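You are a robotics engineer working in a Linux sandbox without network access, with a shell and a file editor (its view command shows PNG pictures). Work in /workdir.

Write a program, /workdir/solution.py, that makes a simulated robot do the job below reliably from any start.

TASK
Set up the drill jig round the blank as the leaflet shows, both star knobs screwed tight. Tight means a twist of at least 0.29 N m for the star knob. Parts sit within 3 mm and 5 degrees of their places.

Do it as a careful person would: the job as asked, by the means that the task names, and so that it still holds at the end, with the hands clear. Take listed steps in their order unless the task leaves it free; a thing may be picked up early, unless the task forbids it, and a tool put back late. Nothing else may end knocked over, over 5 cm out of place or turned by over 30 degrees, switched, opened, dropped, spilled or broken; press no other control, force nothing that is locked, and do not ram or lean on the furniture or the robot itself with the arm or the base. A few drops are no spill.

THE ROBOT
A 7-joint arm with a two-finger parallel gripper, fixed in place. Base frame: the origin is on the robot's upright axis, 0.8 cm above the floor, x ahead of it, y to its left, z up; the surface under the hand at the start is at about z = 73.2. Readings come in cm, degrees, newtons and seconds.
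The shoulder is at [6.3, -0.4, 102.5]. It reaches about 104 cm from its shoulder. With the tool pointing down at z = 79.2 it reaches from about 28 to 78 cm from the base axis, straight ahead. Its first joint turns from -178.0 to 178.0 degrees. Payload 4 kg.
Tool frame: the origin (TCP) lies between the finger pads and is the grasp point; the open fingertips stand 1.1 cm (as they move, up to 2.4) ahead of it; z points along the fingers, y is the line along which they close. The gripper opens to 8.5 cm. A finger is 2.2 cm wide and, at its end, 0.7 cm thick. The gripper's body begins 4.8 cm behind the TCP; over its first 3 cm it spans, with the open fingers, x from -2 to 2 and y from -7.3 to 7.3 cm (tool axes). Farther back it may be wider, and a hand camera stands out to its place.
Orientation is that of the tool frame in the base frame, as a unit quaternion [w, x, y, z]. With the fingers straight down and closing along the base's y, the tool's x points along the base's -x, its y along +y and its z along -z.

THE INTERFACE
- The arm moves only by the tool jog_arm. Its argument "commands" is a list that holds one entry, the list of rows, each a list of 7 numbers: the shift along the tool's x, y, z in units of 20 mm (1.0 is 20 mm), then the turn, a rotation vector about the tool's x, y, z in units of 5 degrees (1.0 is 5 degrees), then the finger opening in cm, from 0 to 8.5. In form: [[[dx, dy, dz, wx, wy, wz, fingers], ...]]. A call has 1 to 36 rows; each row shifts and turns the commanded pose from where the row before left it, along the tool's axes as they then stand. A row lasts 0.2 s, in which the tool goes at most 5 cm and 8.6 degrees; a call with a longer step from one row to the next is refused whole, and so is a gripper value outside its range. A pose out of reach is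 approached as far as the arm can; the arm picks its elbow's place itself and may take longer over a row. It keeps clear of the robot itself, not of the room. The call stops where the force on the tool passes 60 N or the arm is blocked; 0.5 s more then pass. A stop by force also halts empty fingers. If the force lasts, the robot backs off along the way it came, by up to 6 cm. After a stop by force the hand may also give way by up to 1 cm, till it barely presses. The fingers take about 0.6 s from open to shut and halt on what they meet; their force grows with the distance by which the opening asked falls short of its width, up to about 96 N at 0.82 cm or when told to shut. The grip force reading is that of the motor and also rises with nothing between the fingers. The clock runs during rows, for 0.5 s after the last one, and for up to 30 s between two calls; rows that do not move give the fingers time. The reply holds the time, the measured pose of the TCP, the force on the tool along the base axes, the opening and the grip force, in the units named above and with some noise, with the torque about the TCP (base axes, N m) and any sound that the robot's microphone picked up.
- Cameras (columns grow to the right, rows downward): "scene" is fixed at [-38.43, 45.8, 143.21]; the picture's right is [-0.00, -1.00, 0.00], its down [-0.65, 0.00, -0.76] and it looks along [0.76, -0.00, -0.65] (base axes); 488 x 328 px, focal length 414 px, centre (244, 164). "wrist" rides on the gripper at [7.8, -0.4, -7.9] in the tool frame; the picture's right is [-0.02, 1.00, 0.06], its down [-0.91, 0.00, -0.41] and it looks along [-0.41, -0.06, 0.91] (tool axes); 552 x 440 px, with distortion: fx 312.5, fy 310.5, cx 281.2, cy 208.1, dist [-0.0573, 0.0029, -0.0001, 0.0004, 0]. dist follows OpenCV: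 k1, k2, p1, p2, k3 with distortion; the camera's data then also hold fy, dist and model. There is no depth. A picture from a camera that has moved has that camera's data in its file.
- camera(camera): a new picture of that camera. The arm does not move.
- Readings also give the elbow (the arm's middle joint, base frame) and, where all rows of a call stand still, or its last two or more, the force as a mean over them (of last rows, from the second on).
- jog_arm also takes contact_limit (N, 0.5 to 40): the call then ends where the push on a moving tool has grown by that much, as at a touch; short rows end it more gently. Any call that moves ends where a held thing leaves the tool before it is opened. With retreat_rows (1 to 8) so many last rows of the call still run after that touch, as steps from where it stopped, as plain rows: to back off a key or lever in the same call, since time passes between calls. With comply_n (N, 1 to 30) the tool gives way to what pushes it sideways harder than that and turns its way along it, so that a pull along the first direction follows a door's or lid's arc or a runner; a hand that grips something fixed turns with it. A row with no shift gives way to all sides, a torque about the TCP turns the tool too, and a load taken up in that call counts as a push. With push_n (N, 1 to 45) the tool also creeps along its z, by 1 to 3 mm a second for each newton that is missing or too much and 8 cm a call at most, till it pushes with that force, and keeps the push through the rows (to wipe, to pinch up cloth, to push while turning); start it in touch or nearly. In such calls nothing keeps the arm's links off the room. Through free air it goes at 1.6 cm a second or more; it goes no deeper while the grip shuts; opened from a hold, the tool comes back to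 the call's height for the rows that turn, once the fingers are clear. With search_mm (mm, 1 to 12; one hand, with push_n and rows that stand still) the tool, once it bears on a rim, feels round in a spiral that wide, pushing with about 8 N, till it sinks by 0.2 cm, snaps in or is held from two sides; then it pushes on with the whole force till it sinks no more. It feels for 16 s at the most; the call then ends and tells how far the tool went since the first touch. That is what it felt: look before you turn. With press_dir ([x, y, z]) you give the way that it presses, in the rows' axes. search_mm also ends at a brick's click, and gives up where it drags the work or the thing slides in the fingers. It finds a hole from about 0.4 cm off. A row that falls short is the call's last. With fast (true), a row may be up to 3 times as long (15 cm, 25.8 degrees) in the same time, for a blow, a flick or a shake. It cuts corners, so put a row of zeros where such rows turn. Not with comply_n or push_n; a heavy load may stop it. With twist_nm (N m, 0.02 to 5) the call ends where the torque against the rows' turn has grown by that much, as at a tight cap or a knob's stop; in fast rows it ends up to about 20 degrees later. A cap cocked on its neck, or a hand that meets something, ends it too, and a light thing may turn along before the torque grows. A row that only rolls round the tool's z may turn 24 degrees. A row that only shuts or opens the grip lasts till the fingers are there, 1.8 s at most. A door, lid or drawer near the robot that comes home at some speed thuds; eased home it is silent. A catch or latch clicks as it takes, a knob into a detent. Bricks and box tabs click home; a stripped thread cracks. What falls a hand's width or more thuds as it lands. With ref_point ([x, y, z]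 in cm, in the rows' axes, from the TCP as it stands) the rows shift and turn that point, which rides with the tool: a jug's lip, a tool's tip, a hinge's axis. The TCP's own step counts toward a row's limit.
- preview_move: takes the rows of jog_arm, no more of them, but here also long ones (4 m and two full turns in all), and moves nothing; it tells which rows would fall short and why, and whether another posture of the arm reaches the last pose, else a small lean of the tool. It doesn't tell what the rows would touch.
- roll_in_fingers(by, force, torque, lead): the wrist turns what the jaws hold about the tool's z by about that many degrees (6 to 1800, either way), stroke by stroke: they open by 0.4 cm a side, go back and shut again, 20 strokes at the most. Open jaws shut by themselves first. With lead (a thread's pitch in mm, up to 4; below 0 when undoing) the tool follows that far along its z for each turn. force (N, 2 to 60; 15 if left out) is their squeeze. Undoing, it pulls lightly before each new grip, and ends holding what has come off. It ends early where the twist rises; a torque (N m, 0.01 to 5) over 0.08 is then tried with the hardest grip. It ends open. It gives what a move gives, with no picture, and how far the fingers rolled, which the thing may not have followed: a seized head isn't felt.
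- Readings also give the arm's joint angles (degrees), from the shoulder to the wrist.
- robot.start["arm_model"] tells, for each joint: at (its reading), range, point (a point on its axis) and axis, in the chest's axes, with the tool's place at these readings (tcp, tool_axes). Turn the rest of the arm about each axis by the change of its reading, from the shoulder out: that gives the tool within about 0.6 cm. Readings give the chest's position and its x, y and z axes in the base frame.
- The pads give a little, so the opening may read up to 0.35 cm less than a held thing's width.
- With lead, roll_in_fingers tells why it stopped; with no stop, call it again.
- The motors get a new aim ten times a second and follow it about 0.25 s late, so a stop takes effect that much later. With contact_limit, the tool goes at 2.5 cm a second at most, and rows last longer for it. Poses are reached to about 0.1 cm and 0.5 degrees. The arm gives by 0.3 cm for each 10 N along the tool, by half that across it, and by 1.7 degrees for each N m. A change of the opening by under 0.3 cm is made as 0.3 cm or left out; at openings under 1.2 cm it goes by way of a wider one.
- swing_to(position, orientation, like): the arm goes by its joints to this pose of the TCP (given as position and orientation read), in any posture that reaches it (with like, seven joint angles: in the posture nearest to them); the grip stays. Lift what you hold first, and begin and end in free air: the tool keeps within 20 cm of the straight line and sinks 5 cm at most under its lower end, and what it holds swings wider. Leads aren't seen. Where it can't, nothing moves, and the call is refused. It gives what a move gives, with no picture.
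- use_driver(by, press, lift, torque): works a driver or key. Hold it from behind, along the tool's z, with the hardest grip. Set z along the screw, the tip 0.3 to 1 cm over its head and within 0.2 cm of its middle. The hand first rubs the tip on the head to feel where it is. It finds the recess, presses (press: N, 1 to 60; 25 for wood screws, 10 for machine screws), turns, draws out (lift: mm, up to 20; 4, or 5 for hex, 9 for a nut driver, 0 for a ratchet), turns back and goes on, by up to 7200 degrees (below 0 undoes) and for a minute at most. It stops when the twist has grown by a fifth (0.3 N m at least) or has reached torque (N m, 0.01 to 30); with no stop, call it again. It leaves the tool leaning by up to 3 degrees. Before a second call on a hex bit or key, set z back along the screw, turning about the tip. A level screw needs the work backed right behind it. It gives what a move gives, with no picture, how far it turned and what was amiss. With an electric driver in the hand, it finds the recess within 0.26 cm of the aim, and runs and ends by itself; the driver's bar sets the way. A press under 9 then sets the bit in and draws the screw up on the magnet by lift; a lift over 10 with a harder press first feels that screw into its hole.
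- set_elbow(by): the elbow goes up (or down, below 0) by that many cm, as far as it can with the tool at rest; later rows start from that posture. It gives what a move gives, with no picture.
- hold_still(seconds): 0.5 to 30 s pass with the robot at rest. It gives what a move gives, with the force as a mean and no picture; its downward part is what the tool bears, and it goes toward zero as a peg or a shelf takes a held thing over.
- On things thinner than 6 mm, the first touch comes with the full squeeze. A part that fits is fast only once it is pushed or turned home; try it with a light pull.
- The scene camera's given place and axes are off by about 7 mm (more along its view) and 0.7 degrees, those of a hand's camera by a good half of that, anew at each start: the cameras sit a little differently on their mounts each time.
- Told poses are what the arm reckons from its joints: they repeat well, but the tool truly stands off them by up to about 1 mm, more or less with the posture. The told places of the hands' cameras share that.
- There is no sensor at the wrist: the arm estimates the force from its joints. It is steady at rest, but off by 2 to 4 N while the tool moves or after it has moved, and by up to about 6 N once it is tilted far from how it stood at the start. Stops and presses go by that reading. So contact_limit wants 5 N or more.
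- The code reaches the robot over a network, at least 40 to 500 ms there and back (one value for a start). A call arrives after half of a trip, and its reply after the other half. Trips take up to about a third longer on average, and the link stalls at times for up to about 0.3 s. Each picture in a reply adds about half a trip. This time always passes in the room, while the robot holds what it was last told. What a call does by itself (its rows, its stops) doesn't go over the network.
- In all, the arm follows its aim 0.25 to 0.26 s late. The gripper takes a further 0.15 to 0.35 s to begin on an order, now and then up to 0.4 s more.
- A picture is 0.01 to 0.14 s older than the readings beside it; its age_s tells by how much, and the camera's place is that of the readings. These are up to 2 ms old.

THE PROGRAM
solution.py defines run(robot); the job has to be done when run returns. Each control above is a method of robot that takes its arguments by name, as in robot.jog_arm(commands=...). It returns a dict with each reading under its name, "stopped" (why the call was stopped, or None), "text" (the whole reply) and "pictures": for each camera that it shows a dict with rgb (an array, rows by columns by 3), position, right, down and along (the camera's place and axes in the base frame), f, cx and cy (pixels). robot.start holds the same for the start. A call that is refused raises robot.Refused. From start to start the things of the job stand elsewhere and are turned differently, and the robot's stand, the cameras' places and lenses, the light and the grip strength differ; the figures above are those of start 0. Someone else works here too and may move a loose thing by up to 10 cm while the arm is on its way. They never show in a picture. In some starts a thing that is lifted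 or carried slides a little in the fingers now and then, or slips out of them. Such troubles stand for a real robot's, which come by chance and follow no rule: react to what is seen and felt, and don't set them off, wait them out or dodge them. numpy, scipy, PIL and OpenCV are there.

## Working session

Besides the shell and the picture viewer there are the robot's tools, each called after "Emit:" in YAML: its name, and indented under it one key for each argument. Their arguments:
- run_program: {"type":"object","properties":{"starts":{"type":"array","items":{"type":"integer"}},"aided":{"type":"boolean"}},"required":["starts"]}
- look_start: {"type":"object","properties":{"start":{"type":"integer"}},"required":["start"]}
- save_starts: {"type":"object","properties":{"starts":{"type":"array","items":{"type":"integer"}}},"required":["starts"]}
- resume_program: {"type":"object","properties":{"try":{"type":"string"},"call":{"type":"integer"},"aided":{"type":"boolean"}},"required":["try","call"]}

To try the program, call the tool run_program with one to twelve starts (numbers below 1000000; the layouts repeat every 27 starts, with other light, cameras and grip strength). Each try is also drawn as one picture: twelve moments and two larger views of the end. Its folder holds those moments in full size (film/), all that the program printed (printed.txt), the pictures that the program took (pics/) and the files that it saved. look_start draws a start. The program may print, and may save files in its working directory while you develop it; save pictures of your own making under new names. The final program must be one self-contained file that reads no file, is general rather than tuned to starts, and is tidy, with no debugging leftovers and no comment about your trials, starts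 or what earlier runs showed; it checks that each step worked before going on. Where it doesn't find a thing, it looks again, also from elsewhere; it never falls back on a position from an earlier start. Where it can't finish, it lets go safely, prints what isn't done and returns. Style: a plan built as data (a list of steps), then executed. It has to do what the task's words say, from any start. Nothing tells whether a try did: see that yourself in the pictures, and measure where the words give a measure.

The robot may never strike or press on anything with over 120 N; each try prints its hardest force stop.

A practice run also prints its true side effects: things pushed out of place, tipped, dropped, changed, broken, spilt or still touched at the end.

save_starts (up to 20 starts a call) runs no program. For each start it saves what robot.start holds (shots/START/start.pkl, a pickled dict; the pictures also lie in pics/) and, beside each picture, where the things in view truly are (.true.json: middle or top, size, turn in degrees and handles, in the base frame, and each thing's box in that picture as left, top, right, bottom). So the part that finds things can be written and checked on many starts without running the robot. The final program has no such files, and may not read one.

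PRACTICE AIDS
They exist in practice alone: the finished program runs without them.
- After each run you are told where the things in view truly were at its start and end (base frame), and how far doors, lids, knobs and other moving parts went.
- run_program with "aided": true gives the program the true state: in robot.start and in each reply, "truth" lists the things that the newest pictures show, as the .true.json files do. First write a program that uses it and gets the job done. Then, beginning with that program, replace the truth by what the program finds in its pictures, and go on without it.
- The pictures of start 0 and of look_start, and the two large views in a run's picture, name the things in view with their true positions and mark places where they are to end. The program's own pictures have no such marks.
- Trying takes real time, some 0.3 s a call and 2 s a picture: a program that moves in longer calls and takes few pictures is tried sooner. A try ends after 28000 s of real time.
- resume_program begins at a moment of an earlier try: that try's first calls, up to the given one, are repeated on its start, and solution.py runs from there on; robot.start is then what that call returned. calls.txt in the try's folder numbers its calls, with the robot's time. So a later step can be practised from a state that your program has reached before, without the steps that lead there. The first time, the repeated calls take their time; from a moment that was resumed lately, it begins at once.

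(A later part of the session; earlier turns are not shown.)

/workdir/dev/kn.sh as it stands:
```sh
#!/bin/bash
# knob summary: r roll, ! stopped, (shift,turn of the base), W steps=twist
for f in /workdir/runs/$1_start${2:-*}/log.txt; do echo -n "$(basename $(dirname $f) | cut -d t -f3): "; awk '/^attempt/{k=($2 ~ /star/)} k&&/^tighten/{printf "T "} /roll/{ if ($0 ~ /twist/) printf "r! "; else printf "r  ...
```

```bash
cd /workdir && cat src/d_bench.py
```

```text
# ---------------------------------------------------------------- the bench

class Bench:
    """Knows where things are, and moves the arm among them."""

    def __init__(self, arm):
        self.arm = arm
        self.base = self.leaflet = self.table = None
        self.loose, self.done = [], []
        self.clutter = np.zeros((0, 3))     # points on unknown things
        self.stands = []                    # points on what raised parts have hidden under them

    @property
    def level(self):
        return self.base.at[2] if self.base else TABLE_GUESS

    def seat(self, step):
        return replace(self.base, kind=step.kind, at=self.base.world(step.seat))

    def jig(self):
        return [self.base] + [self.seat(step) for step in self.done]

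    def obstacles(self, near, distance=22, skip=None):
        """Points on the known things round a place."""
        points = np.vstack([self.leaflet.points] + [body.skin() for body in self.jig() + self.loose if body is not skip])
        return points[norm((points - near)[:, :2]) < distance]

    def relief(self, margin):
        """A function that tells how high things stand within a margin round points."""
        def cells(points):
            return tuple(np.moveaxis((2 * (points - self.base.at)[..., :2] + 140).round().astype(int).clip(0, 280), -1, 0))

        tops = np.vstack([self.obstacles(self.base.at, 65), self.clutter, *self.stands])
        heights = np.full((281, 281), self.level)
        np.maximum.at(heights, cells(tops), tops[:, 2])
        heights = ndimage.maximum_filter(heights, int(4 * margin) + 1)
        return lambda points: heights[cells(points)]

    def route(self, poses, load, margin):
        """Bend a straight path sideways and upward into the lowest short one that keeps a load off all things."""
        relief, places, tolls = self.relief(margin), [], []
        shifts = np.outer(np.arange(-30, 31) / 2, rot_z(heading(poses[-1].at - poses[0].at))[:, 1])
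        for pose in poses:
            points = pose.world(load) + shifts[:, None]
            lifts = (relief(points) + margin - points[..., 2]).max(1).clip(0)
            places.append(pose.at + shifts + np.outer(lifts, UP))
            brink = (5 - self.table.margin(points[:, -1])).clip(0) if self.arm.held else 0
            tolls.append(1 + (lifts - lifts.min()) / 2 + brink + 10 * self.arm.overreach(Pose(places[-1], pose.axes)).clip(0))
        totals, choices = 1e6 * norm(shifts), []
        for before, after, toll in zip(places, places[1:], tolls[1:]):
            lengths = norm((after[:, None] - before)[..., :2])
            sums = totals + np.hypot(lengths, margin) * toll[:, None] + 1e6 * (lengths > 2 * margin)
            totals = sums.min(1)
            choices.append(sums.argmin(1))
        lanes = [len(shifts) // 2]
        for choice in reversed(choices):
            lanes.insert(0, choice[lanes[0]])
        count = np.arange(len(poses))
        places = np.array(places)[count, lanes]
        places[:, 2] = np.max(places[:, 2] - 1.5 * margin * (np.abs(count - count[:, None]) - .5).clip(0), 1)
        return [self.arm.within_reach(Pose(place, pose.axes)) for place, pose in zip(places, poses)]

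    def travel(self, goal):
        """Take the empty hand to a pose, well over the top of the jig."""
        arm = self.arm
        arm.right_elbow()
        poses = [pose.raised(max(0, self.level + 15 - pose.at[2])) for pose in arm.path([goal], 3.5)]
        arm.move(*(self.route(poses, hand_skin(WIDE), 2.5) if self.leaflet else poses), goal, stride=4.5)

    def carry(self, goal):
        """Take the held part to a pose slowly and no higher than need be, so that a fall does no harm."""
        arm = self.arm
        poses = [pose.raised(self.level - pose.at[2]) for pose in arm.path([goal], 1.3)]
        load = np.vstack([hand_skin(arm.held.width), arm.held.skin(), arm.held.middle])
        arm.move(*self.route(poses, load, 1.5 if arm.held.kind.block else 1), goal, stride=2)

    def view_from(self, target, distance, azimuth, tilt):
        """Look at a point, with less tilt if the arm would be cramped."""
        poses = [self.arm.viewpoint(target, distance, azimuth, less) for less in range(tilt, -1, -2)]
        self.travel(self.arm.within_reach(next((pose for pose in poses if self.arm.cramp(pose) < -8), poses[-1])))
        return self.arm.look()

    def sight_base(self):
        """A first view of the base: where the scene camera shows it, or else anywhere round the hand."""
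        arm, height = self.arm, TABLE_GUESS + BASE.face
        scene = View(arm.robot.camera(camera="scene")["pictures"]["scene"])
        spotted = spot_base(scene, Chart(arm.shoulder, np.eye(3), 100, 100, .3), height)
        sweep = [arm.shoulder * [1, 1, 0] + rot_z(arm.bearing(arm.pose.at) + angle) @ [56, 0, height]
                 for angle in (0, 25, -25, 50, -50)]
        for place in ([spotted.top] if spotted else []) + sweep:
            view = self.view_from(place, 38, arm.bearing(place), 20)
            base = outline_base(view, place)
            if base:
                return view, base
        raise Trouble("the jig base was not found")

    def find_jig(self):
        """Find the base, calibrate the hand camera on it and find the leaflet."""
        arm, sights = self.arm, [self.sight_base()]
        top, outward = sights[0][1].top, arm.bearing(sights[0][1].at)
        for side, tilt in ((0, 24), (-110, 0), (-50, 0), (50, 0), (110, 0)):
            view = self.view_from(top - rot_z(outward + side)[:, 0], 25, outward + side, tilt)
            sights.append((view, outline_base(view, top)))
        views, sights = [view for view, _ in sights], [sight for sight in sights if sight[1]]
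        base = calibrate(arm.mount, sights)
        if len(sights) < 4 or base.match < .75:
            raise Trouble("the views of the jig base do not agree")
        self.base, self.leaflet = base, find_leaflet(views, base, outward)
        if not self.leaflet:
            raise Trouble("the leaflet was not found")

    def survey(self):
        """Look the whole table over for the jig, the parts that are still needed and other things."""
        self.arm.unfold()
        if not self.leaflet:
            self.find_jig()
        leaflet, views, self.arm.fingers = self.leaflet, [], WIDE
        for depth, side, tilt in ((-6, 9, 30), (-4, 27, 32), (-24, 24, 10), (-24, 8, 24),
                                  (-24, -8, 8), (-24, -24, 24), (-4, -27, 32), (-6, -9, 30)):
            views.append(self.view_from(leaflet.at + leaflet.axes @ [depth, side, 0], 31, heading(leaflet.axes[:, 0]), tilt))
            views[-1].mask(leaflet.points)
        chart = Chart(leaflet.at - 10 * leaflet.axes[:, 0], leaflet.axes, 30, 46, .12)
        first, self.table = not self.table, self.table or Table(views, chart, self.base)
        self.follow_jig(views, chart)
        wanted = [step.kind for step in PLAN if step not in self.done]
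        found = find_parts(views, chart, self.base, self.table, wanted)
        if first:
            self.stands = [np.minimum(body.skin(), [np.inf, np.inf, body.at[2] + .3]) for body in found if body.kind.rest]
        self.loose = [body for body in self.loose if body.tip] + [body for body in found if first or any(
            old.kind is body.kind and not old.tip and norm(old.at - body.at) < 1 for old in self.loose)]
        self.clutter = find_clutter(views, chart, [self.base] + self.loose, self.table)
        places = [body.middle for body in found + [self.seat(PLAN[len(self.done)])] if body not in self.loose]
        for kind in wanted:
            if sum(body.kind is kind for body in self.loose) < wanted.count(kind):
                self.hunt(kind, views, chart, places)
                self.clutter = find_clutter(views, chart, [self.base] + self.loose, self.table)

    def follow_jig(self, views, chart):
        """Find the base anew if it has been shifted."""
        field = chart.edge_field(views, self.base.top[2])
        tries = [fit(body, views, [.5, .5, 0, 0, 0, 2]) for body in [self.base] + candidates(chart, field, self.base, 3)]
        best = max(tries, key=lambda body: body.match)
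        if norm(best.at - self.base.at) > .4 or abs(wrap(best.yaw - self.base.yaw, 180)) > 2:
            self.base = replace(best, axes=rot_z(self.base.yaw + wrap(best.yaw - self.base.yaw, 180)))

    def hunt(self, kind, views, chart, places):
        """Seek a part that has fallen or been moved, and look closely at the likeliest places."""
        model, known, seen = replace(self.base, kind=kind), self.jig() + self.loose, []
        places = spot_colour(model, views, chart, known, self.table)[:8] + places
        guesses = [find_fallen(model, place, views, self.table, known, 6) for place in places]
        while guesses and len(seen) < 3 and all(body.match < .68 for body in seen):
            guess = max(guesses, key=lambda body: body.match)
            guesses = [body for body in guesses if norm(body.middle - guess.middle) > 1.5 and body.match > guess.match - .15]
            seen.append(self.inspect(guess))
        best = max(seen, key=lambda body: body.match, default=None)
        if best and best.match > .55:
            self.loose.append(best)

    def inspect(self, guess):
        """A part near a guess, in whatever attitude close views from three sides show."""
        arm, place, options = self.arm, guess.middle, []
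        points = self.obstacles(place, 35)
        for side, tilt in product(range(-100, 101, 25), range(0, 61, 12)):
            pose = arm.viewpoint(place, 22 + guess.size / 2, arm.bearing(place) + side, tilt)
            sight = pose.axes @ arm.mount.axes[:, 2]
            screened = norm(self.leaflet.points[:, None] - place + np.outer(range(4, 22, 2), sight)).min() < 1.5
            if arm.reaches(pose) and not screened and hand_gaps(pose, points, WIDE).min(initial=9) > 2:
                options.append((tilt * (1 + abs(side) / 100), sight, pose))
        if len(options) < 3:
            return guess
        chosen = max(combinations(options, 3), key=lambda three: min(
            .6, *(norm(a[1] - b[1]) for a, b in combinations(three, 2))) - sum(option[0] for option in three) / 600)
        views, arm.fingers = [], WIDE
        for _, _, pose in chosen:
            self.travel(pose)
            views.append(arm.look())
        model, known = replace(self.base, kind=guess.kind), self.jig() + self.loose
        spots = spot_colour(model, views, Chart(place, np.eye(3), 7, 7, .12), known, self.table)[:2]
        body = max((find_fallen(model, spot, views, self.table, known, 16)
                    for spot in [place] + [spot for spot in spots if norm(spot - place) > guess.size / 2]),
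                   key=lambda body: body.match)
        if body.kind in (PIN, SPACER, WASHER) and body.tip > 110:
            body = body.flipped()
        if body.tip < (2 if body.kind.block else 8):
            body = body.posed(body.middle, rot_z(body.yaw))
        gap = body.skin()[:, 2].min() - self.level
        return replace(body, at=body.at - gap * (gap < .3) * UP)

    def refind(self, part, view):
        """A loose part as a close view shows it, or None if it is no longer there."""
        if part.tip:
            seen = fit(part, [view], [.3, .3], (8, 5, 3, 2))
            return part if seen.match > .35 and norm(seen.at - part.at) < .5 else None
        chart = Chart(part.at, np.eye(3), part.size + 3, part.size + 3, .08)
        near = norm((chart.points - part.at)[..., :2]) < 1.5
        found = [fit(body, [view], [.5, .5, 0, 0, 0, 3 * bool(part.kind.block or part.kind.lobes)], (4, 3, 2, 2))
                 for body in [part] + candidates(chart, chart.edge_field([view, view], part.top[2]), part, 2, near)]
        found = [body if norm(body.at - part.at) < .4 else confirm(body, [view], self.table) for body in found]
        best = max(found, key=lambda body: body.match)
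        return best if best.match > .45 else None

    def track_jig(self, view, step):
        """Bring the base up to date with a close view of it and of the parts on it."""
        others = self.jig()[1:] + [view.tool.carry(self.arm.held) if self.arm.held else self.seat(step)]
        marks = tuple(self.seat(done).face_edges() + [*done.seat, 0, 0, 0] for done in self.done if not done.screw)
        base = jig = replace(self.base, match=0., marks=marks)
        hand = Pose(view.tool.at, np.eye(3))
        for count, (x, y, yaw) in enumerate(sorted(product(range(-2, 3), range(-2, 3), range(-3, 4)), key=norm)):
            guess = Pose(hand.at + [x, y, 0], rot_z(6 * yaw)).carry(hand.take(jig))
            guess = fit(guess, [view], [.5, .5, .05, 0, 0, 2], (10, 6, 4, 3, 2), others)
            if guess.match > base.match + .03:
                base = guess
            if base.match > max(.6, .8 - count / 100):
                break
        if base.match < .45:
            raise Trouble("the jig is not where it was")
        self.base = replace(base, at=np.array([*base.at[:2], self.level]), marks=())

    def free_spots(self, size):
        """Spots for a part on the table, the roomiest and nearest first."""
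        chart = Chart(self.table.at, self.table.axes, *self.table.half, 1)
        spots = chart.points + self.level * UP
        room = np.minimum(ndimage.distance_transform_edt(self.relief(.5)(spots) <= self.level), self.table.margin(spots) - 2)
        far = norm((spots - self.arm.shoulder)[..., :2])
        cost = norm(spots - self.arm.pose.at) - 12 * np.minimum(room - size, 3) + 5 * (far - 63).clip(0)
        good = (room > 1.9) & (far > 36) & (far < 73) & (np.indices(far.shape).sum(0) % 2 == 0)
        return spots[good][np.argsort(cost[good])]
```

```bash
cd /workdir && cat src/e_job.py
```

```text
# ---------------------------------------------------------------- the work

def top_grips(part, level):
    """Poses of the tool, with their cost, that take a part from its upper side."""
    kind = part.kind
    if kind.block:
        ways = product((0, 180), (0, -4, 4), (0, 3, -3, 7.5, -7.5) if kind is PLATE else (0, 3, -3), (kind.low,))
    else:
        ways = product(range(0, 360, 6), (0,), (0,), (kind.low, kind.face - .6) if kind is SPACER else (kind.low,))
    for (azimuth, lean, slide, low), tilt in product(ways, range(-16 * bool(part.tip), 53, 4)):
        axes = part.axes @ hand_axes(azimuth, tilt, lean)
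        spot = part.world(low * UP - slide * rot_z(azimuth)[:, 0])
        pose = Pose(spot - axes @ [-min(tilt, 15) / 30, 0, tip_reach(part.width)], axes)
        short = max(0, level + .12 - pose.world(hand_skin(part.width))[:, 2].min())
        yield abs(tilt) + 4 * abs(lean) + slide ** 2 + 12 * (low - kind.low), pose.raised(short)


def side_grips(part, level):
    """Poses of the tool, with their cost, that take a toppled round part by its head or by its two ends."""
    if part.endwise:
        spot = part.at + part.width / 2 * part.axes[:, 2]
        ways = [hand_axes(heading(part.axes[:, 2]) + side, tilt) for side, tilt in product((-90, 90), range(-48, 61, 4))]
    else:
        _, _, foot, top = part.kind.head
        spot = part.world(max((foot + top) / 2, top - 1) * UP)
        ways = [part.axes @ hand_axes(heading(part.axes[2]) + azimuth, tilt)
                for azimuth, tilt in product(range(0, 360, 10), range(24, 337, 4))]
    for axes in ways:
        if axes[2, 2] < -.3 and abs(axes[2, 1]) < .55:
            for depth, side in product((.9, .7, .55, .45, .35, .26), (0, .5, -.5, 1, -1)):
                pose = Pose(spot - axes @ [side * (1.1 - depth), 0, tip_reach(part.width) - depth], axes)
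                if min(pose.world(hand_skin(gap))[:, 2].min() for gap in (part.width, part.opening)) > level + .12:
                    yield arccos(-axes[2, 2]) / 3 + 30 * abs(axes[2, 1]) - 15 * depth, pose


class Fitter:
    """Carries out the steps of the plan."""

    def __init__(self, robot):
        self.arm = Arm(robot)
        self.bench = Bench(self.arm)
        self.tried = []     # the grips that have failed on the present part, counted from its middle

    def best_pose(self, options, part, rise, least, extra=lambda pose: 0):
        """The cheapest of (cost, pose) options round a part, counting the room for the hand; the pose may be None."""
        arm, rated, best = self.arm, [], (np.inf, None)
        points = self.bench.obstacles(part.at, skip=part)
        points = points[points[:, 2] > part.skin()[:, 2].min() + (-.3 if part.tip else max(part.kind.low, 0) + .3)]
        clutter = self.bench.clutter
        clutter = clutter[(norm(clutter - part.at) < 16) & (clutter[:, 2] > self.bench.level + (1 if part.kind.block else .6))]
        for cost, pose in options:
            gap = hand_gaps(pose, points, part.opening, part.width).min(initial=9) if arm.reaches(pose, rise) else -9
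            if gap > least:
                crowding = 25 * max(0, .9 - gap) ** 2 + 300 * max(0, -gap)
                crowding += 1.2 * np.sqrt(np.sum(hand_gaps(pose, clutter, part.opening) < .3))
                rated.append((cost + crowding + abs(arm.twist(pose)) / 30, pose))
        for cost, pose in sorted(rated, key=lambda option: option[0]):
            if cost < best[0]:
                best = min(best, (cost + extra(pose), pose), key=lambda option: option[0])
        return best

    def placing(self, held, target, rise, extra=lambda pose: 0):
        """The best pose of the tool that holds a part at a target, turned round the upright as its shape allows."""
        options = []
        for spin in range(0, 360, 180 if held.kind.block else 12):
            axes = rot_z(spin) @ target.axes @ held.axes.T
            options.append((0, Pose(target.middle - axes @ held.middle, axes)))
        return self.best_pose(options, target, rise, .1, extra)[1]

    def fits_in(self, held, step):
        """Whether a part held this way can go straight to its seat."""
        most = 9 if step.screw else 34 if held.kind.block else 18
        return 180 - held.tip < most and self.placing(held, self.bench.seat(step), step.clear * held.scale) is not None

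    @staticmethod
    def resting(held):
        """The attitude in which a held part can be put on the table: upright, else lying, else on its head; or None."""
        sideways = turn([0, 90, 0]) @ rot_z(-heading(held.axes[2]))
        for axes in [np.eye(3)] if held.kind.block else [np.eye(3), sideways, np.diag([1., -1, -1])]:
            up = axes[2] @ held.axes.T
            fall = .7 if held.kind is WASHER or axes is sideways else -.05
            if min(held.skin() @ up) < min(hand_skin(held.width) @ up) + fall and up[2] < -.35:
                return axes
        return None

    def choose_grip(self, part, step, room):
        """The grip on a loose part that needs the fewest changes on the way to its seat; None if none has that room."""
        def repeats(pose):
            return sum((pose.axes[:, 1] @ old.axes[:, 1]) ** 4 for old in self.tried
                       if not part.kind.block or norm(pose.backed(-2).at - part.middle - old.backed(-2).at) < 2)

        def detour(pose):
            held = pose.take(part)
            if self.fits_in(held, step):
                return 0
            axes = self.resting(held)
            if axes is None:
                return np.inf
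            return 80 - 60 * axes[2, 2] + .7 * max(0, arccos(-axes[2] @ held.axes[2]) - 45)

        grips = top_grips if part.tip < 40 or part.kind.block else side_grips
        ends = (False, True) if grips is side_grips and 50 < part.tip < 130 else (False,)
        options = []
        for part.play, part.endwise in product((1.3, .7), ends):
            ways = ((cost + 40 * repeats(pose), pose) for cost, pose in grips(part, self.bench.level))
            cost, pose = self.best_pose(ways, part, 3, room, detour)
            options.append((cost - 30 * part.play + 40 * part.endwise, pose, part.play, part.endwise))
        _, pose, part.play, part.endwise = min(options, key=lambda option: option[0])
        return pose

    def drag(self, part):
        """Slide a hemmed-in part away from its neighbours, with the shut fingertips on its top."""
        def crowding(shift):
            known, other = ((2.5 - part.distance(points - shift)).clip(0) for points in (bench.obstacles(top), bench.clutter))
            brink = max(0, 4 - bench.table.margin(top + shift))
            return 20 * known.max(initial=0) + np.sqrt(norm(other)) + 30 * brink + norm(top + shift - arm.shoulder) / 5

        arm, bench, top = self.arm, self.bench, np.array([*part.middle[:2], part.skin()[:, 2].max()])
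        bench.loose.remove(part)
        shift = min((rot_z(angle) @ [2.8, 0, 0] for angle in range(0, 360, 15)), key=crowding)
        ways = [(tilt, Pose(top, hand_axes(azimuth, tilt)).backed(tip_reach(0)))
                for azimuth, tilt in product(range(0, 360, 15), range(0, 41, 5))]
        _, pose = self.best_pose(ways, replace(part, play=-part.width), 3, 0)
        if not pose:
            raise Trouble(f"the {part.kind.name} cannot be reached")
        arm.fingers = 0
        bench.travel(pose.raised(3))
        arm.lower(pose.at[2] - top[2] + part.middle[2], 8)
        arm.push(25, np.outer([0] * 6 + [1] * 8, [*shift @ arm.pose.axes / 16, 0, 0, 0]))
        arm.rise(4, stride=4.5)
        bench.loose.append(bench.inspect(replace(part, at=part.at + shift)))

    def pick(self, part, pose):
        """Look at a loose part once more and take it."""
        arm, bench = self.arm, self.bench
        arm.fingers = WIDE if part.kind.block else part.opening + 1
        bench.travel(arm.within_reach(pose.raised(4.5)))
        seen = bench.refind(part, arm.look())
        bench.loose.remove(part)
        if not seen:
            raise Trouble(f"the {part.kind.name} is not where it was")
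        change = rot_z(wrap(seen.yaw - part.yaw, 180) if part.kind.block else 0)
        pose = Pose(seen.at + change @ (pose.at - part.at), change @ pose.axes)
        arm.fingers = seen.opening
        self.tried.append(Pose(pose.at - seen.middle, pose.axes))
        arm.touches(pose.raised(3), 12, stride=.4)
        if arm.touches(pose, 12, stride=.4) and arm.pose.at[2] > pose.at[2] + .3:
            raise Trouble(f"the fingers met something on their way to the {part.kind.name}")
        self.close_on(seen)
        self.tried.clear()

    def close_on(self, part):
        """Shut the fingers, which centre the part and square it to the pads."""
        arm = self.arm
        arm.grip(0)
        if not -.45 < arm.opening - part.width < .3:
            raise Trouble(f"the fingers missed the {part.kind.name}")
        held = arm.pose.take(part)
        _, breadth, axis = held.axes.T
        across = breadth if part.kind.block else axis if part.endwise else [0, 1, 0] - axis[1] * axis
        square = np.degrees(np.cross(across * np.sign(across[1]) / norm(across), [0, 1, 0]))
        arm.held = held.posed(held.middle * [1, 0, 1], turn(square) @ held.axes)

    def set_down(self):
        """Put the held part on a free spot: upright if the grip allows, else lying square to the robot."""
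        def blocked(points):
            return np.any(relief(points) > np.maximum(points[:, 2] - .3, bench.level))

        def awkwardness(pose):
            if blocked(pose.world(np.vstack([hand_skin(held.opening), held.skin()]))):
                return np.inf
            if target.tip != 90 or not choosy:
                return 0
            regrip = Pose(target.middle, hand_axes(heading(-pose.carry(held).axes[:, 2]), 52)).backed(2.4)
            askew = abs(abs(arm.twist(regrip)) - 70)
            easy = askew < 30 and arm.reaches(regrip, 3) and not blocked(regrip.world(hand_skin(held.opening)))
            return askew if easy else np.inf

        arm, bench, held = self.arm, self.bench, self.arm.held
        axes, relief = self.resting(held), bench.relief(.5)
        for choosy, spot in product((True, False), bench.free_spots(held.size)):
            target = held.posed(spot, np.eye(3) if axes is None else axes)
            if held.kind.block:
                target = held.posed(spot, rot_z(arm.bearing(spot)))
            target.at[2] += bench.level - target.skin()[:, 2].min()
            pose = self.placing(held, target, 3, awkwardness)
            if pose:
                break
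        else:
            raise Trouble(f"there is no free spot for the {held.kind.name}")
        bench.carry(pose.raised(1))
        arm.lower(pose.at[2] - .3, 6, stride=.1)
        arm.release()
        arm.rise(4, stride=1)
        part = bench.inspect(pose.carry(held)) if target.tip else pose.carry(held)
        if part.kind is PIN and part.axes[:, 2] @ pose.carry(held).axes[:, 2] < -.5:
            part = part.flipped()
        if part.match > .45:
            bench.loose.append(part)

    def see_held(self, view):
        """Find how the part sits in the fingers and tell whether it was seen. Only a large one shows a slide downward."""
        held = view.tool.carry(self.arm.held)
        block, lobes = held.kind.block, held.kind.lobes
        slack = [.5, .06, .4, .3, 4, .7] if block else [.4, .05, 0, 0, 0, 4 * bool(lobes)]
        tries = [fit(replace(held, at=held.at + view.tool.axes @ [x, 0, z]), [view], slack,
                     (12, 7, 4, 2) if block else (8, 5, 3, 2), frame=view.tool.axes)
                 for x in (0, -.45, .45) for z in ((0, .4, .8) if block else (0,))]
        best = max(tries, key=lambda body: body.match - norm(body.at - held.at) / 10)
        if best.match > .35:
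            self.arm.held = view.tool.take(best)
        return best.match > .35

    def aligned(self, target):
        """The nearest pose of the tool with the held part upright in a target's place."""
        held = self.arm.pose.carry(self.arm.held)
        lean = np.degrees(np.cross(held.axes[:, 2], UP))
        change = turn(lean * (norm(lean) > (0 if held.kind.block else 2)))
        if held.kind.block:
            change = rot_z(wrap(target.yaw - held.yaw, 180)) @ change
        return Pose(target.at + change @ (self.arm.pose.at - held.at), change @ self.arm.pose.axes)

    def insert(self, step):
        """Bring the held part over its seat, feel it in and push it home."""
        arm, bench = self.arm, self.bench
        entry, clear = step.entry * bench.base.scale, step.clear * bench.base.scale
        for attempt in range(5):
            pose = self.placing(arm.held, bench.seat(step), clear,
                                lambda pose: step.screw * max(0, 35 - arm.twist(pose)) / 10)
            if not pose:
                raise Trouble(f"the {step.kind.name} cannot be put in as it is held")
            (arm.move if attempt else bench.carry)(pose.raised(clear))
            view = arm.look()
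            if not self.see_held(view) and attempt > 1:
                break
            bench.track_jig(view, step)
            goal = self.aligned(bench.seat(step))
            home, rim = goal.at[2], goal.at[2] + entry
            arm.move(goal.raised(clear - .2), stride=1)
            arm.lower(rim - min(entry, 1.2), 8)
            if arm.pose.at[2] > rim + .25 and not step.kind.block and not attempt:
                arm.held.at += (arm.pose.at[2] - rim) * UP
            elif step.screw:
                if self.start_thread():
                    return
            else:
                if step.press_fit:
                    arm.bear_down(rim - .4, 24)
                if arm.pose.at[2] > rim - .28:
                    arm.push(10, np.zeros((4, 6)), search_mm=3 + attempt)
                if arm.pose.at[2] < rim - (.05 if attempt > 1 else .2):
                    arm.lower(home - 1, 12)
                    if step.press_fit or arm.pose.at[2] > home + .3:
                        arm.bear_down(home, 42 if step.press_fit else 18 + 4 * attempt)
                if arm.pose.at[2] < (rim - .3 if step.press_fit else home + max(.55, entry / 3)):
                    return
            arm.rise(home + clear - arm.pose.at[2], stride=.6)
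        raise Trouble(f"the {step.kind.name} does not go in")

    def start_thread(self):
        """Turn the held knob onto its stud; tell whether it then resists a light pull."""
        arm = self.arm
        arm.push(8, np.tile([0, 0, 0, 0, 0, min(2, (arm.joints[6] + 165) / 100)], (20, 1)))
        height = arm.pose.at[2]
        arm.rise(.1)
        arm.touches(arm.pose.raised(1.1), 5, stride=.06)
        return arm.pose.at[2] < height + .15

    def tighten(self, step):
        """Screw the knob down its stud till it is snug, then wrench it tight."""
        arm, snug, twists = self.arm, False, []
        for _ in range(40):
            self.straddle(step)
            if snug:
                twists.append(self.wrench(self.bench.seat(step)))
                if any(min(twists[-count:]) > TIGHT + DOUBT / count for count in range(1, len(twists) + 1)):
                    return
                snug = twists[-1] > TIGHT
            else:
                snug = arm.note(arm.robot.roll_in_fingers(by=1080, force=20, torque=SNUG, lead=PITCH))["stopped"]
        raise Trouble("the star knob does not get tight")

    def straddle(self, step):
        """Look whether the turning has shifted the jig, and centre the open fingers on the knob."""
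        arm = self.arm
        arm.fingers = self.bench.seat(step).opening
        arm.move(arm.plumb(self.bench.seat(step).top + 4 * UP, 2), stride=4.5)
        self.bench.track_jig(arm.look(), step)
        seat = self.bench.seat(step)
        ahead = tip_reach(seat.width) - 1.15 * seat.scale
        arm.move(arm.plumb(seat.top + 3 * UP, ahead))
        arm.touches(arm.plumb(seat.top, ahead), 12, stride=.5)

    def wrench(self, knob):
        """Turn a knob by small steps and tell the twist it takes. Bearing on it keeps the jig from turning along."""
        arm, notch, moments, twists = self.arm, np.outer([1, 0, 0], [0, 0, 0, 0, 0, .4]), [], []
        if arm.joints[6] < -110:
            arm.jog(np.tile([0, 0, 0, 0, 0, -4], (3, 1)))
        idle = np.mean([arm.jog(notch)["moment"][2] for _ in range(4)])
        squeeze, height = arm.grip(0), arm.pose.at[2]
        if abs(arm.opening - knob.width) > .38:
            raise Trouble("the fingers missed the star knob")
        if squeeze > STEADY:
            squeeze = arm.grip(knob.width - .92 * STEADY / squeeze)
        force = float(np.clip(squeeze - 20, 12, 30))
        arm.push(force, np.zeros((6, 6)))
        for count in range(1, 19):
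            moments.append(arm.push(force, notch)["moment"][2] - idle)
            twists.append(sum(moments[-4:]) / 4)
            if twists[-1] > TIGHT + 1.35 * DOUBT or (count > 7 and twists[-1] < TIGHT / 2) or arm.pose.at[2] < height - 1:
                break
        arm.release()
        arm.move(arm.plumb(arm.pose.at + 3 * UP, 0))
        return max(twists)

    def press(self, step):
        """Press a part home with the fingertips flat on its face; tell how high it then stands over its seat."""
        arm, seat = self.arm, self.bench.seat(step)
        opening = {PIN: 1.1, SPACER: 1.4, WASHER: 1.4}.get(step.kind, 0) * seat.scale
        pose = arm.plumb(seat.top, tip_reach(opening))
        for clear in (.75, 1.3, step.entry + .5):
            arm.move(pose.raised(clear), stride=1)
            arm.grip(opening)
            if arm.opening < opening + .3:
                break
            arm.grip(seat.opening)
        arm.lower(pose.at[2] - .8, 8)
        arm.bear_down(pose.at[2] - .35, 44)
        height = arm.pose.at[2] - pose.at[2]
        if step.kind is PIN:
            self.check_tip(seat)
        arm.grip(seat.opening)
        return height

    def check_tip(self, pin):
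        """Feel that a pin's thin end is the upper one."""
        self.arm.grip(0)
        if .87 < self.arm.opening / pin.scale < 1.2:
            self.arm.grip(pin.opening)
            self.bench.loose.append(pin.flipped())
            raise Trouble("the locating pin is upside down")

    def proud(self, step):
        """Rise, and tell how high a part stands over its seat."""
        self.arm.rise(max(step.entry, 2) + 2)
        view = self.arm.look()
        self.bench.track_jig(view, step)
        seat = self.bench.seat(step)
        tries = [fit(replace(seat, at=seat.at + height * UP, axes=rot_z(seat.yaw + spin)), [view],
                     [.04, .04, .4, 0, 0, 10 if seat.kind.lobes else .3], (6, 4, 2), self.bench.jig())
                 for height in np.arange(0, min(step.entry, 2) + .1, .3)
                 for spin in range(0, 60 if seat.kind.lobes else 1, 15)]
        best = max(tries, key=lambda body: body.match)
        if best.match < .45 or norm((best.at - seat.at)[:2]) > .3:
            raise Trouble(f"the {step.kind.name} is not in its seat")
        return best.at[2] - seat.at[2]

    def on_seat(self, part, step):
        """Whether a loose part happens to stand in a step's seat, or right over it."""
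        seat = self.bench.seat(step)
        askew = max(part.tip, abs(wrap(part.yaw - seat.yaw, 180))) > 3 if part.kind.block else part.tip > 18
        return part.kind is step.kind and not askew and norm((part.middle - seat.at)[:2]) < .35

    def hover(self, step):
        """Bring the open fingers over a seat."""
        seat = self.bench.seat(step)
        _, pose = self.best_pose(top_grips(seat, self.bench.level), seat, 1, -.3)
        if not pose:
            raise Trouble(f"the seat of the {step.kind.name} cannot be reached")
        self.arm.fingers = seat.opening
        self.bench.travel(pose.raised(1))

    def fetch(self, step):
        """Get a part for a step into a grip that suits its seat, or else hover over the one that is there."""
        arm, bench, dragged = self.arm, self.bench, False
        for _ in range(7):
            parts = [body for body in bench.loose if body.kind is step.kind
                     and not any(self.on_seat(body, other) for other in PLAN if other is not step)]
            if not parts:
                raise Trouble(f"no {step.kind.name} is in sight")
            part = min(parts, key=lambda body: (not self.on_seat(body, step), not body.tip, bench.base.distance(body.at)))
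            if self.on_seat(part, step):
                bench.loose.remove(part)
                self.hover(step)
                return
            pose = self.choose_grip(part, step, 0 if part.kind.block and not dragged else -.8)
            if not dragged and (not pose or len(self.tried) > 1):
                dragged = True
                self.drag(part)
            elif pose:
                self.pick(part, pose)
                if self.fits_in(arm.held, step):
                    return
                self.set_down()
            else:
                break
        raise Trouble(f"no grip suits the {step.kind.name}")

    def attempt(self, step):
        """Put a part in, and check its height by sight or, where that leaves a doubt, by touch."""
        self.fetch(step)
        if self.arm.held:
            self.insert(step)
            self.arm.release()
        for again in range(3):
            if step.screw:
                self.tighten(step)
            height = self.press(step) if step.press_fit or (again and not step.screw) else self.proud(step)
            if -.3 < height < (.36 if step.screw else .2):
                return
        raise Trouble(f"the {step.kind.name} is {height:+.1f} cm off its height")

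    def let_go(self):
        """Put down whatever is held and lift the open hand clear."""
        arm = self.arm
        for _ in range(2):
            with suppress(Trouble, arm.robot.Refused):
                if arm.held:
                    self.set_down()
        with suppress(Trouble, arm.robot.Refused):
            if arm.fingers < max(arm.opening - .25, .1):
                arm.release()
            arm.rise(max(0, self.bench.level + 18 - arm.pose.at[2]), stride=2)

    def carry_out(self, step):
        """Do a step; after a trouble, look the table over and try again."""
        for again in range(8):
            try:
                if again or not self.bench.table:
                    self.bench.survey()
                self.attempt(step)
                self.bench.done.append(step)
                return True
            except (Trouble, self.arm.robot.Refused) as trouble:
                print(f"Picture {step.panel} of the leaflet: {trouble}.")
                self.let_go()
        return False


def run(robot):
    fitter = Fitter(robot)
    for step in PLAN:
        if not fitter.carry_out(step):
            print("Stopped. Not fitted:", ", ".join(left.kind.name for left in PLAN[PLAN.index(step):]))
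            return
    fitter.let_go()
    print("The jig is set up and both knobs are tight.")
```

```bash
cd /workdir && grep -n -i -E "refind|not where|pick|choose" runs/026_start227/log.txt | tail -32 | cut -c1-230; dev/kn.sh 026 | cut -c1-200 | head -60
```

```text
385:pick <black bush [63.09 46.26 73.01] y-12.2 t0.0 m0.89> <[63.07 46.23 77.  ] [41.83  4.    0.  ]>
388:  refind <black bush [63.09 46.26 73.01] y-12.2 t0.0 m0.89> view => <black bush [63.13 46.17 73.01] y-12.2 t0.0 m0.68> 
407:pick <washer [46.82 -0.21 74.72] y-12.2 t0.0 m0.86> <[46.82 -0.21 76.88] [-0.17 -0.    0.  ]>
410:  refind <washer [46.82 -0.21 74.72] y-12.2 t0.0 m0.86> view => <washer [46.83 -0.25 74.72] y0.0 t0.0 m0.85> 
448:pick <washer [44.5  -8.42 74.7 ] y-12.2 t0.0 m0.81> <[44.5  -8.42 76.86] [-24.17  -0.     0.  ]>
451:  refind <washer [44.5  -8.42 74.7 ] y-12.2 t0.0 m0.81> view => <washer [44.52 -8.46 74.7 ] y-12.2 t0.0 m0.82> 
471:pick <star knob [ 74.96 -10.56  73.01] y-10.4 t0.0 m0.74> <[ 74.96 -10.56  76.88] [-70.42  -0.     0.  ]>
474:  refind <star knob [ 74.96 -10.56  73.01] y-10.4 t0.0 m0.74> view => <star knob [ 74.91 -10.49  73.01] y-10.6 t0.0 m0.68> 
548:pick <star knob [74.96 50.79 73.01] y19.0 t0.0 m0.87> <[74.47 50.43 76.85] [37.01 28.    0.  ]>
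552:  refind <star knob [74.96 50.79 73.01] y19.0 t0.0 m0.87> view => None 
553:PRINT Picture 9 of the leaflet: the star knob is not where it was.
584:pick <star knob [74.98 50.77 73.01] y-159.0 t0.0 m0.81> <[74.5  50.39 76.85] [39.03 28.    0.  ]>
588:  refind <star knob [74.98 50.77 73.01] y-159.0 t0.0 m0.81> view => None 
589:PRINT Picture 9 of the leaflet: the star knob is not where it was.
620:pick <star knob [74.97 50.75 73.01] y20.9 t0.0 m0.83> <[74.5  50.37 76.85] [38.9 28.   0. ]>
624:  refind <star knob [74.97 50.75 73.01] y20.9 t0.0 m0.83> view => None 
625:PRINT Picture 9 of the leaflet: the star knob is not where it was.
658:pick <star knob [74.99 50.76 73.01] y-158.9 t0.0 m0.86> <[74.52 50.38 76.85] [39.08 28.    0.  ]>
662:  refind <star knob [74.99 50.76 73.01] y-158.9 t0.0 m0.86> view => None 
663:PRINT Picture 9 of the leaflet: the star knob is not where it was.
696:pick <star knob [74.99 50.75 73.01] y21.1 t0.0 m0.82> <[74.51 50.37 76.85] [39.13 28.    0.  ]>
700:  refind <star knob [74.99 50.75 73.01] y21.1 t0.0 m0.82> view => None 
701:PRINT Picture 9 of the leaflet: the star knob is not where it was.
732:pick <star knob [74.95 50.73 73.01] y21.0 t0.0 m0.84> <[74.48 50.35 76.85] [39.04 28.    0.  ]>
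736:  refind <star knob [74.95 50.73 73.01] y21.0 t0.0 m0.84> view => None 
737:PRINT Picture 9 of the leaflet: the star knob is not where it was.
768:pick <star knob [74.96 50.77 73.01] y21.0 t0.0 m0.83> <[74.49 50.39 76.85] [38.95 28.    0.  ]>
772:  refind <star knob [74.96 50.77 73.01] y21.0 t0.0 m0.83> view => None 
773:PRINT Picture 9 of the leaflet: the star knob is not where it was.
805:pick <star knob [74.97 50.75 73.01] y21.2 t0.0 m0.83> <[74.49 50.37 76.85] [39.19 28.    0.  ]>
809:  refind <star knob [74.97 50.75 73.01] y21.2 t0.0 m0.83> view => None 
810:PRINT Picture 9 of the leaflet: the star knob is not where it was.
224: T r r r r! W8=0.08 r! W7=0.80 h-0.12 | T r r r r! W16=0.72 h0.12 | 
225: T r r r r! W14=0.72 h0.07 | T r r r r! W18=0.69 h0.20 | 
226: T r r r! W18=0.53 W18=0.69 h0.11 | T r r r! W14=0.78 h0.10 | 
227: T r r r! W16=0.76 h0.08 | [the star knob is not where it was.] [the star knob is not where it was.] [the star knob is not where it was.] [the star knob is not where it was.] [the star knob is not
228: T r r r! W8=0.08 r! W7=0.77 h0.04 | T r r r! W8=0.15 r! W12=0.70 h0.13 | 
229: T r r r! W14=0.79 h0.17 | T r r r! W18=0.70 h0.18 | 
230: T r r r! W8=0.05 r! W14=0.72 h0.08 | T r r! W12=0.21 r r r! W8=0.03 r! W8=0.70 h0.17 | 
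231: T r r r! W18=0.63 h0.15 | T r r r! W18=0.51 W15=0.78 h0.11 | 
232: T r r r r! W8=0.07 r! W18=0.66 h0.13 | T r r r! W18=0.40 W4=0.70 h0.14 | 
233: T r r r! W18=0.64 h0.03 | T r (0.5,1) r r! W18=0.58 W4=0.86 (0.5,-0) h0.07 | 
234: [the star knob left the fingers.] T r r r! W18=0.67 h0.13 | T r r r! W8=0.15 r! W7=0.73 h0.08 | 
244: T r r r r! W8=0.07 r! W8=0.71 h0.12 | T r r r r! W8=0.03 r! W18=0.54 W8=0.70 h0.15 | 
```

```bash
cd /workdir && sed -n 546,556p runs/026_start227/log.txt | cut -c1-220; sed -n 584,590p runs/026_start227/log.txt | cut -c1-220; cat dev/replay.py; cat dev/hooks.py
```

```text
  proud #14:star knob => 0.08 
attempt #15:star knob
pick <star knob [74.96 50.79 73.01] y19.0 t0.0 m0.87> <[74.47 50.43 76.85] [37.01 28.    0.  ]>
    380 t900 set_ n1 g0.0 {'by': 30} -> <[59.48 10.14 90.51] [-122.2     0.27    0.25]> F[ 0. -1. -0.] M[0.15 0.19 0.03] op5.24/0   SHORT J[  26   40   28   78  -19   66 -118]
    381 t907 jog_ n26 g6.5  -> <[74.41 50.5  81.47] [37.16 28.23  0.04]> F[-0. -1. -0.] M[ 0.02 -0.27  0.25] op6.44/0    J[35 71 -6 32  6 48 -1]
    382 pic 65
  refind <star knob [74.96 50.79 73.01] y19.0 t0.0 m0.87> view => None 
PRINT Picture 9 of the leaflet: the star knob is not where it was.
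let_go
    383 t909 jog_ n5 g6.5  -> <[74.4  50.51 91.01] [37.16 28.23  0.04]> F[-2.  0. -0.] M[-0.04 -0.39 -0.04] op6.44/0    J[35 68 -6 22  6 62  0]
    384 t912 jog_ n10 g8.5  -> <[63.59 27.26 93.85] [-12.17  29.45   0.23]> F[ 0.  1. -1.] M[0.1  0.01 0.15] op8.51/0    J[ 47  37  20  84  13  40 -54]
pick <star knob [74.98 50.77 73.01] y-159.0 t0.0 m0.81> <[74.5  50.39 76.85] [39.03 28.    0.  ]>
    408 t984 set_ n1 g0.0 {'by': 30} -> <[74.27 43.94 85.5 ] [85.83 48.02 -0.01]> F[-0. -2.  0.] M[ 0.08 -0.02  0.14] op8.51/0   SHORT J[ 14  72 -14  36 -37  59  86]
    409 t988 jog_ n12 g6.5  -> <[74.45 50.4  81.34] [39.73 28.23 -0.23]> F[-1. -2. -1.] M[ 0.05 -0.25  0.2 ] op6.52/0    J[ 40  72  20  33 -25  50  13]
    410 pic 77
  refind <star knob [74.98 50.77 73.01] y-159.0 t0.0 m0.81> view => None 
PRINT Picture 9 of the leaflet: the star knob is not where it was.
let_go
# offline replay of a recorded run: R=records(dir); views(dir) gives (call number, View, truth)
exec(open('/workdir/dev/common.py').read())
def records(d):
    f=open(d+'/log.pkl','rb'); R=[]
    while True:
        try: R.append(pickle.load(f))
        except Exception: return R
def dec(o):
    o=dict(o); o['pictures']={c:{**p,'rgb':cv2.imdecode(p['rgb'],1)} for c,p in o.get('pictures',{}).items()}; return o
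def pic(R,n): return dec(R[n][2])['pictures']['wrist']['rgb'][...,::-1].copy()
if __name__=='__main__' and len(sys.argv)>2 and sys.argv[0].endswith('replay.py'):
    ims=[]; cache={}
    for a in sys.argv[2:]:
        d,ns=a.split(':'); R=cache.setdefault(d,records(glob.glob('/workdir/runs/%s_start%s'%tuple(d.split('/')))[0]))
        for n in ns.split(','):
            im=pic(R,int(n)); cv2.putText(im,d+':'+n,(5,20),0,.7,(0,255,0),2); ims.append(im)
    c=min(len(ims),int(sys.argv[1])); ims+=[0*ims[0]]*(-len(ims)%c); im=np.vstack([np.hstack(ims[i:i+c]) for i in range(0,len(ims),c)])
    k=min(1,1500/im.shape[1]); cv2.imwrite('/tmp/a.png',cv2.resize(im,None,fx=k,fy=k,interpolation=cv2.INTER_AREA))
def load(run):
    """mount, base, leaflet, {call: View}, {call: truth} of a recorded run"""
    R=records('/workdir/runs/%s_start%s'%tuple(run.split('/'))); st=dec(R[0][2]); m=Mount(st,st['pictures']['wrist']); P={}; T={}
    for i,(n,k,o) in enumerate(R):
        op=o.get('opening',None) if 'opening' in o else op
        if n=='camera' and k['camera']=='wrist': P[i]=(dec(o)['pictures']['wrist'],op); T[i]=o.get('truth')
    b=spot_base(View(st['pictures']['scene']),Chart([6,0],np.eye(3),100,100,.3),75.8); ks=list(P)
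    V=[View(P[i][0],m,P[i][1]) for i in ks[:6]]
    base=calibrate(m,[s for s in [(v,outline_base(v,b.top)) for v in V] if s[1]])
    lf=find_leaflet(V,base,heading(base.at-[6,0,0]))
    class Lazy(dict):
        def __missing__(s,i): v=View(P[i][0],m,P[i][1]); v.mask(lf.points); v.rgb=P[i][0]['rgb']; return v
    Z=Lazy(); return m,base,lf,Table([Z[k] for k in ks[6:14]],Chart(lf.at-10*lf.axes[:,0],lf.axes,30,46,.12),base),ks,Z,T,R
def crop(v,c,size=48,out=140,bodies=()):
    p=v.project(np.array(c)); im=cv2.resize(cv2.getRectSubPix(v.rgb,(size,size),tuple(map(float,p))),(out,out),interpolation=cv2.INTER_CUBIC)[...,::-1].copy()
    for b,col in zip(bodies,((0,255,0),(255,0,255),(255,255,0))):
        for q in v.project(b.world(b.outline(v.eye)[:,:3])): cv2.circle(im,tuple(((q-p)*out/size+out/2).round().astype(int).tolist()),1,col,-1)
    return im
def sheet(rows):
    w=max(len(r) for r in rows); z=0*[r for r in rows if r][0][0]
    cv2.imwrite('/tmp/a.png',np.vstack([np.hstack(r+[z]*(w-len(r))) for r in rows]))
def fallen(run,file='fallen'):
    d=pickle.load(open('/workdir/dev/%s.pkl'%file,'rb'))[run]; m=Mount(d['start'],d['start']['pictures']['wrist']); m.set_error(d['err']); lf=Leaflet(*d['lf']); V=[]
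    for p in d['P']: v=View(p,m,8.5); v.mask(lf.points); v.rgb=p['rgb']; V.append(v)
    return Body(BASE,*d['base']),lf,Table(V[:8],Chart(lf.at-10*lf.axes[:,0],lf.axes,30,46,.12),Body(BASE,*d['base'])),V[:8],V[8:],d['T']
def mosaic(chart,views,z):
    lay=[chart.lay(v,z) for v in views]; w=np.array([b/(1+norm((chart.points-v.eye)[...,:2])) for (a,b),v in zip(lay,views)]).argmax(0)
    return np.take_along_axis(np.array([a*b[...,None] for a,b in lay]),w[None,...,None],0)[0].clip(0,255).astype(np.uint8)[...,::-1].copy()
def bench_of(run):
    """a Fitter on a kinematic stand-in with the bench as the run's first survey saw it (cached)"""
    import hashlib; m,base,lf,table,ks,Z,T,R=load(run); V=[Z[k] for k in ks[6:14]]; chart=Chart(lf.at-10*lf.axes[:,0],lf.axes,30,46,.12)
    fn='/tmp/parts_%s.pkl'%run.replace('/','_'); K={k.name:k for k in NAME.values()}
    if not os.path.exists(fn): pickle.dump([(b.kind.name,b.at,b.axes,b.scale,b.match) for b in find_parts(V,chart,base,table,[s.kind for s in PLAN])],open(fn,'wb'))
    r,f=make(int(run.split('/')[1])%27); b=f.bench; b.base,b.leaflet,b.table=base,lf,table; b.loose=[Body(K[n],*a) for n,*a in pickle.load(open(fn,'rb'))]
    b.clutter=find_clutter(V,chart,[base]+b.loose,table); return r,f,V,chart


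# ---- DEV HOOKS (not part of the final file)
import pickle as _pk, traceback as _tb, builtins as _bi
np.set_printoptions(precision=2, suppress=True, linewidth=220)
_LOG = {}
def _log(*a):
    if 'txt' not in _LOG: _LOG['txt'] = open(_LOG.get('name', 'log.txt'), 'w')
    _bi.print(*a, file=_LOG['txt'], flush=True)
def print(*a):
    _log('PRINT', *a); _bi.print(*a)
def _s(x):
    if isinstance(x, Body): return '<%s %s y%.1f t%.1f m%.2f>' % (x.kind.name, x.at, x.yaw, np.degrees(np.arccos(np.clip(x.axes[2, 2], -1, 1))), x.match)
    if isinstance(x, Pose): return '<%s %s>' % (x.at, hand_angles(x.axes))
    if isinstance(x, Step): return '#%d:%s' % (PLAN.index(x), x.kind.name)
    if isinstance(x, View): return 'view'
    if isinstance(x, float): return '%.2f' % x
    return str(x)[:80]
class _Rec:
    def __init__(s, robot, save=True):
        s._r, s.start, s.Refused, s._n, s._p = robot, robot.start, robot.Refused, 0, 0
        s._f = open('log.pkl', 'wb') if save else None
        s._dump('start', {}, robot.start)
    def _dump(s, name, k, o):
        if not s._f: return
        o = dict(o); o['pictures'] = {c: {**p, 'rgb': cv2.imencode('.png', np.asarray(p['rgb']))[1]} for c, p in o.get('pictures', {}).items()}
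        _pk.dump((name, k, o), s._f); s._f.flush()
    def __getattr__(s, name):
        def call(**k):
            o = getattr(s._r, name)(**k); s._n += 1; s._dump(name, k, o)
            opt = {a: b for a, b in k.items() if a not in ('commands', 'press_dir')}
            if name == 'camera':
                s._p += 1; _log('    %d pic %d' % (s._n, s._p)); _LOG['truth'] = o.get('truth')
            elif 'position' in o:
                _LOG['truth'] = o.get('truth') or _LOG.get('truth')
                r = k['commands'][0] if 'commands' in k else [[0]]
                _log('    %d t%.0f %s n%d g%.1f %s -> %s F%s M%s op%.2f/%.0f %s' % (s._n, o['t'], name[:4], len(r), r[-1][-1], opt or '', _s(tool_pose(o)), np.round(o['wrist_force']), np.array(o['moment']), o['opening'], o['grasp_force'], (o['stopped'] or '')[-90:]), o.get('fingers rolled', ''), 'SHORT' * ('out of reach' in o['text']), 'J%s' % np.round(o['joint angles']).astype(int))
            else: _log('    %d %s %s' % (s._n, name, o['text'][:300]))
            return o
        return call
def _trace(cls, name, after=None):
    f = getattr(cls, name, None)
    if not f: return
    def g(self, *a, **k):
        if not after: _log(name, *map(_s, a))
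        r = f(self, *a, **k)
        if after: _log(' ', name, *map(_s, a), '=>', _s(r), after(self, r))
        return r
    setattr(cls, name, g)
def _true(b):
    T = _LOG.get('truth')
    if not T or b is None: return ''
    t = min(T, key=lambda t: norm(b.middle - t['centre']) + 5 * (t['name'].split()[-1] != b.kind.name.split()[-1]))
    return 'TRUE %s err %s tilt %s yaw %s' % (t['name'], np.array([*(b.middle - t['centre'])[:2], b.at[2] - t['foot_top_z'][0]]), t.get('tilt'), t.get('yaw'))
for _n in ('attempt', 'pick', 'drag', 'set_down', 'insert', 'tighten', 'let_go'): _trace(Fitter, _n)
_trace(Fitter, 'see_held', lambda s, r: _s(s.arm.held) + _s(s.arm.pose.carry(s.arm.held)) + _true(s.arm.pose.carry(s.arm.held)))
_trace(Fitter, 'close_on', lambda s, r: _s(s.arm.held))
_trace(Fitter, 'proud', lambda s, r: _true(s.bench.seat([p for p in PLAN if p not in s.bench.done][0])) if len(s.bench.done) < len(PLAN) else '')
_trace(Fitter, 'press', lambda s, r: _true(s.bench.seat([p for p in PLAN if p not in s.bench.done][0])))
_trace(Fitter, 'check_tip', lambda s, r: 'tip %.3f' % (s.arm.opening / s.bench.base.scale))
_trace(Fitter, 'start_thread', lambda s, r: '')
_trace(Fitter, 'wrench', lambda s, r: '')
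_trace(Bench, 'inspect', lambda s, r: _true(r))
_trace(Bench, 'refind', lambda s, r: _true(r))
_trace(Bench, 'track_jig', lambda s, r: _s(s.base) + _true(s.base))
_trace(Bench, 'survey', lambda s, r: '\n     ' + '\n     '.join(map(_s, s.loose)))
_trace(Bench, 'find_jig', lambda s, r: '%s s%.3f %s' % (_s(s.base), s.base.scale, s.arm.mount.error))
_run = run
def run(robot, save=True):
    try: _run(_Rec(robot, save))
    except Exception: print(_tb.format_exc()[-700:])
_POS = {'0': [39.4, 28.9, 103.8], '1': [31.2, 37.5, 105.8], '2': [-3.3, 44.7, 102.3], '3': [7.6, 36.9, 107.6], '4': [47.5, 9.5, 102.1], '5': [46.0, 2.4, 107.0], '6': [45.2, 8.4, 106.9], '7': [22.9, 39.8, 102.1], '8': [26.0, 37.8, 107.2], '9': [43.8, 32.1, 105.5], '10': [12.0, 48.9, 101.2], '11': [42.6, 7.9, 109.2], '12': [-1.8, 45.9, 101.8], '13': [49.1, -19.6, 102.4], '14': [-7.7, 45.3, 99.7], '15': [-8.9, 45.1, 100.9], '16': [26.7, 37.5, 108.1], '17': [45.5, 29.6, 106.4], '18': [42.3, 8.8, 106.5], '19': [44.8, 10.3, 106.0], '20': [11.0, 40.8, 99.5], '21': [13.8, 46.4, 104.8], '22': [40.4, 22.0, 109.4], '23': [19.3, 37.6, 105.3], '24': [45.8, 5.2, 103.5], '25': [17.5, 42.5, 108.3], '26': [10.9, 36.0, 110.3], '27': [35.8, 28.9, 101.9], '28': [16.4, 43.0, 108.3], '29': [33.7, 30.1, 100.2], '30': [15.2, 43.5, 104.3], '31': [45.8, 4.4, 106.1], '32': [48.3, 7.4, 102.3], '33': [45.7, 4.6, 106.2]}
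def _which(robot):
    k = min(_POS, key=lambda k: norm(np.array(_POS[k]) - robot.start['position']))
    return int(k) if norm(np.array(_POS[k]) - robot.start['position']) < .2 else -1
```

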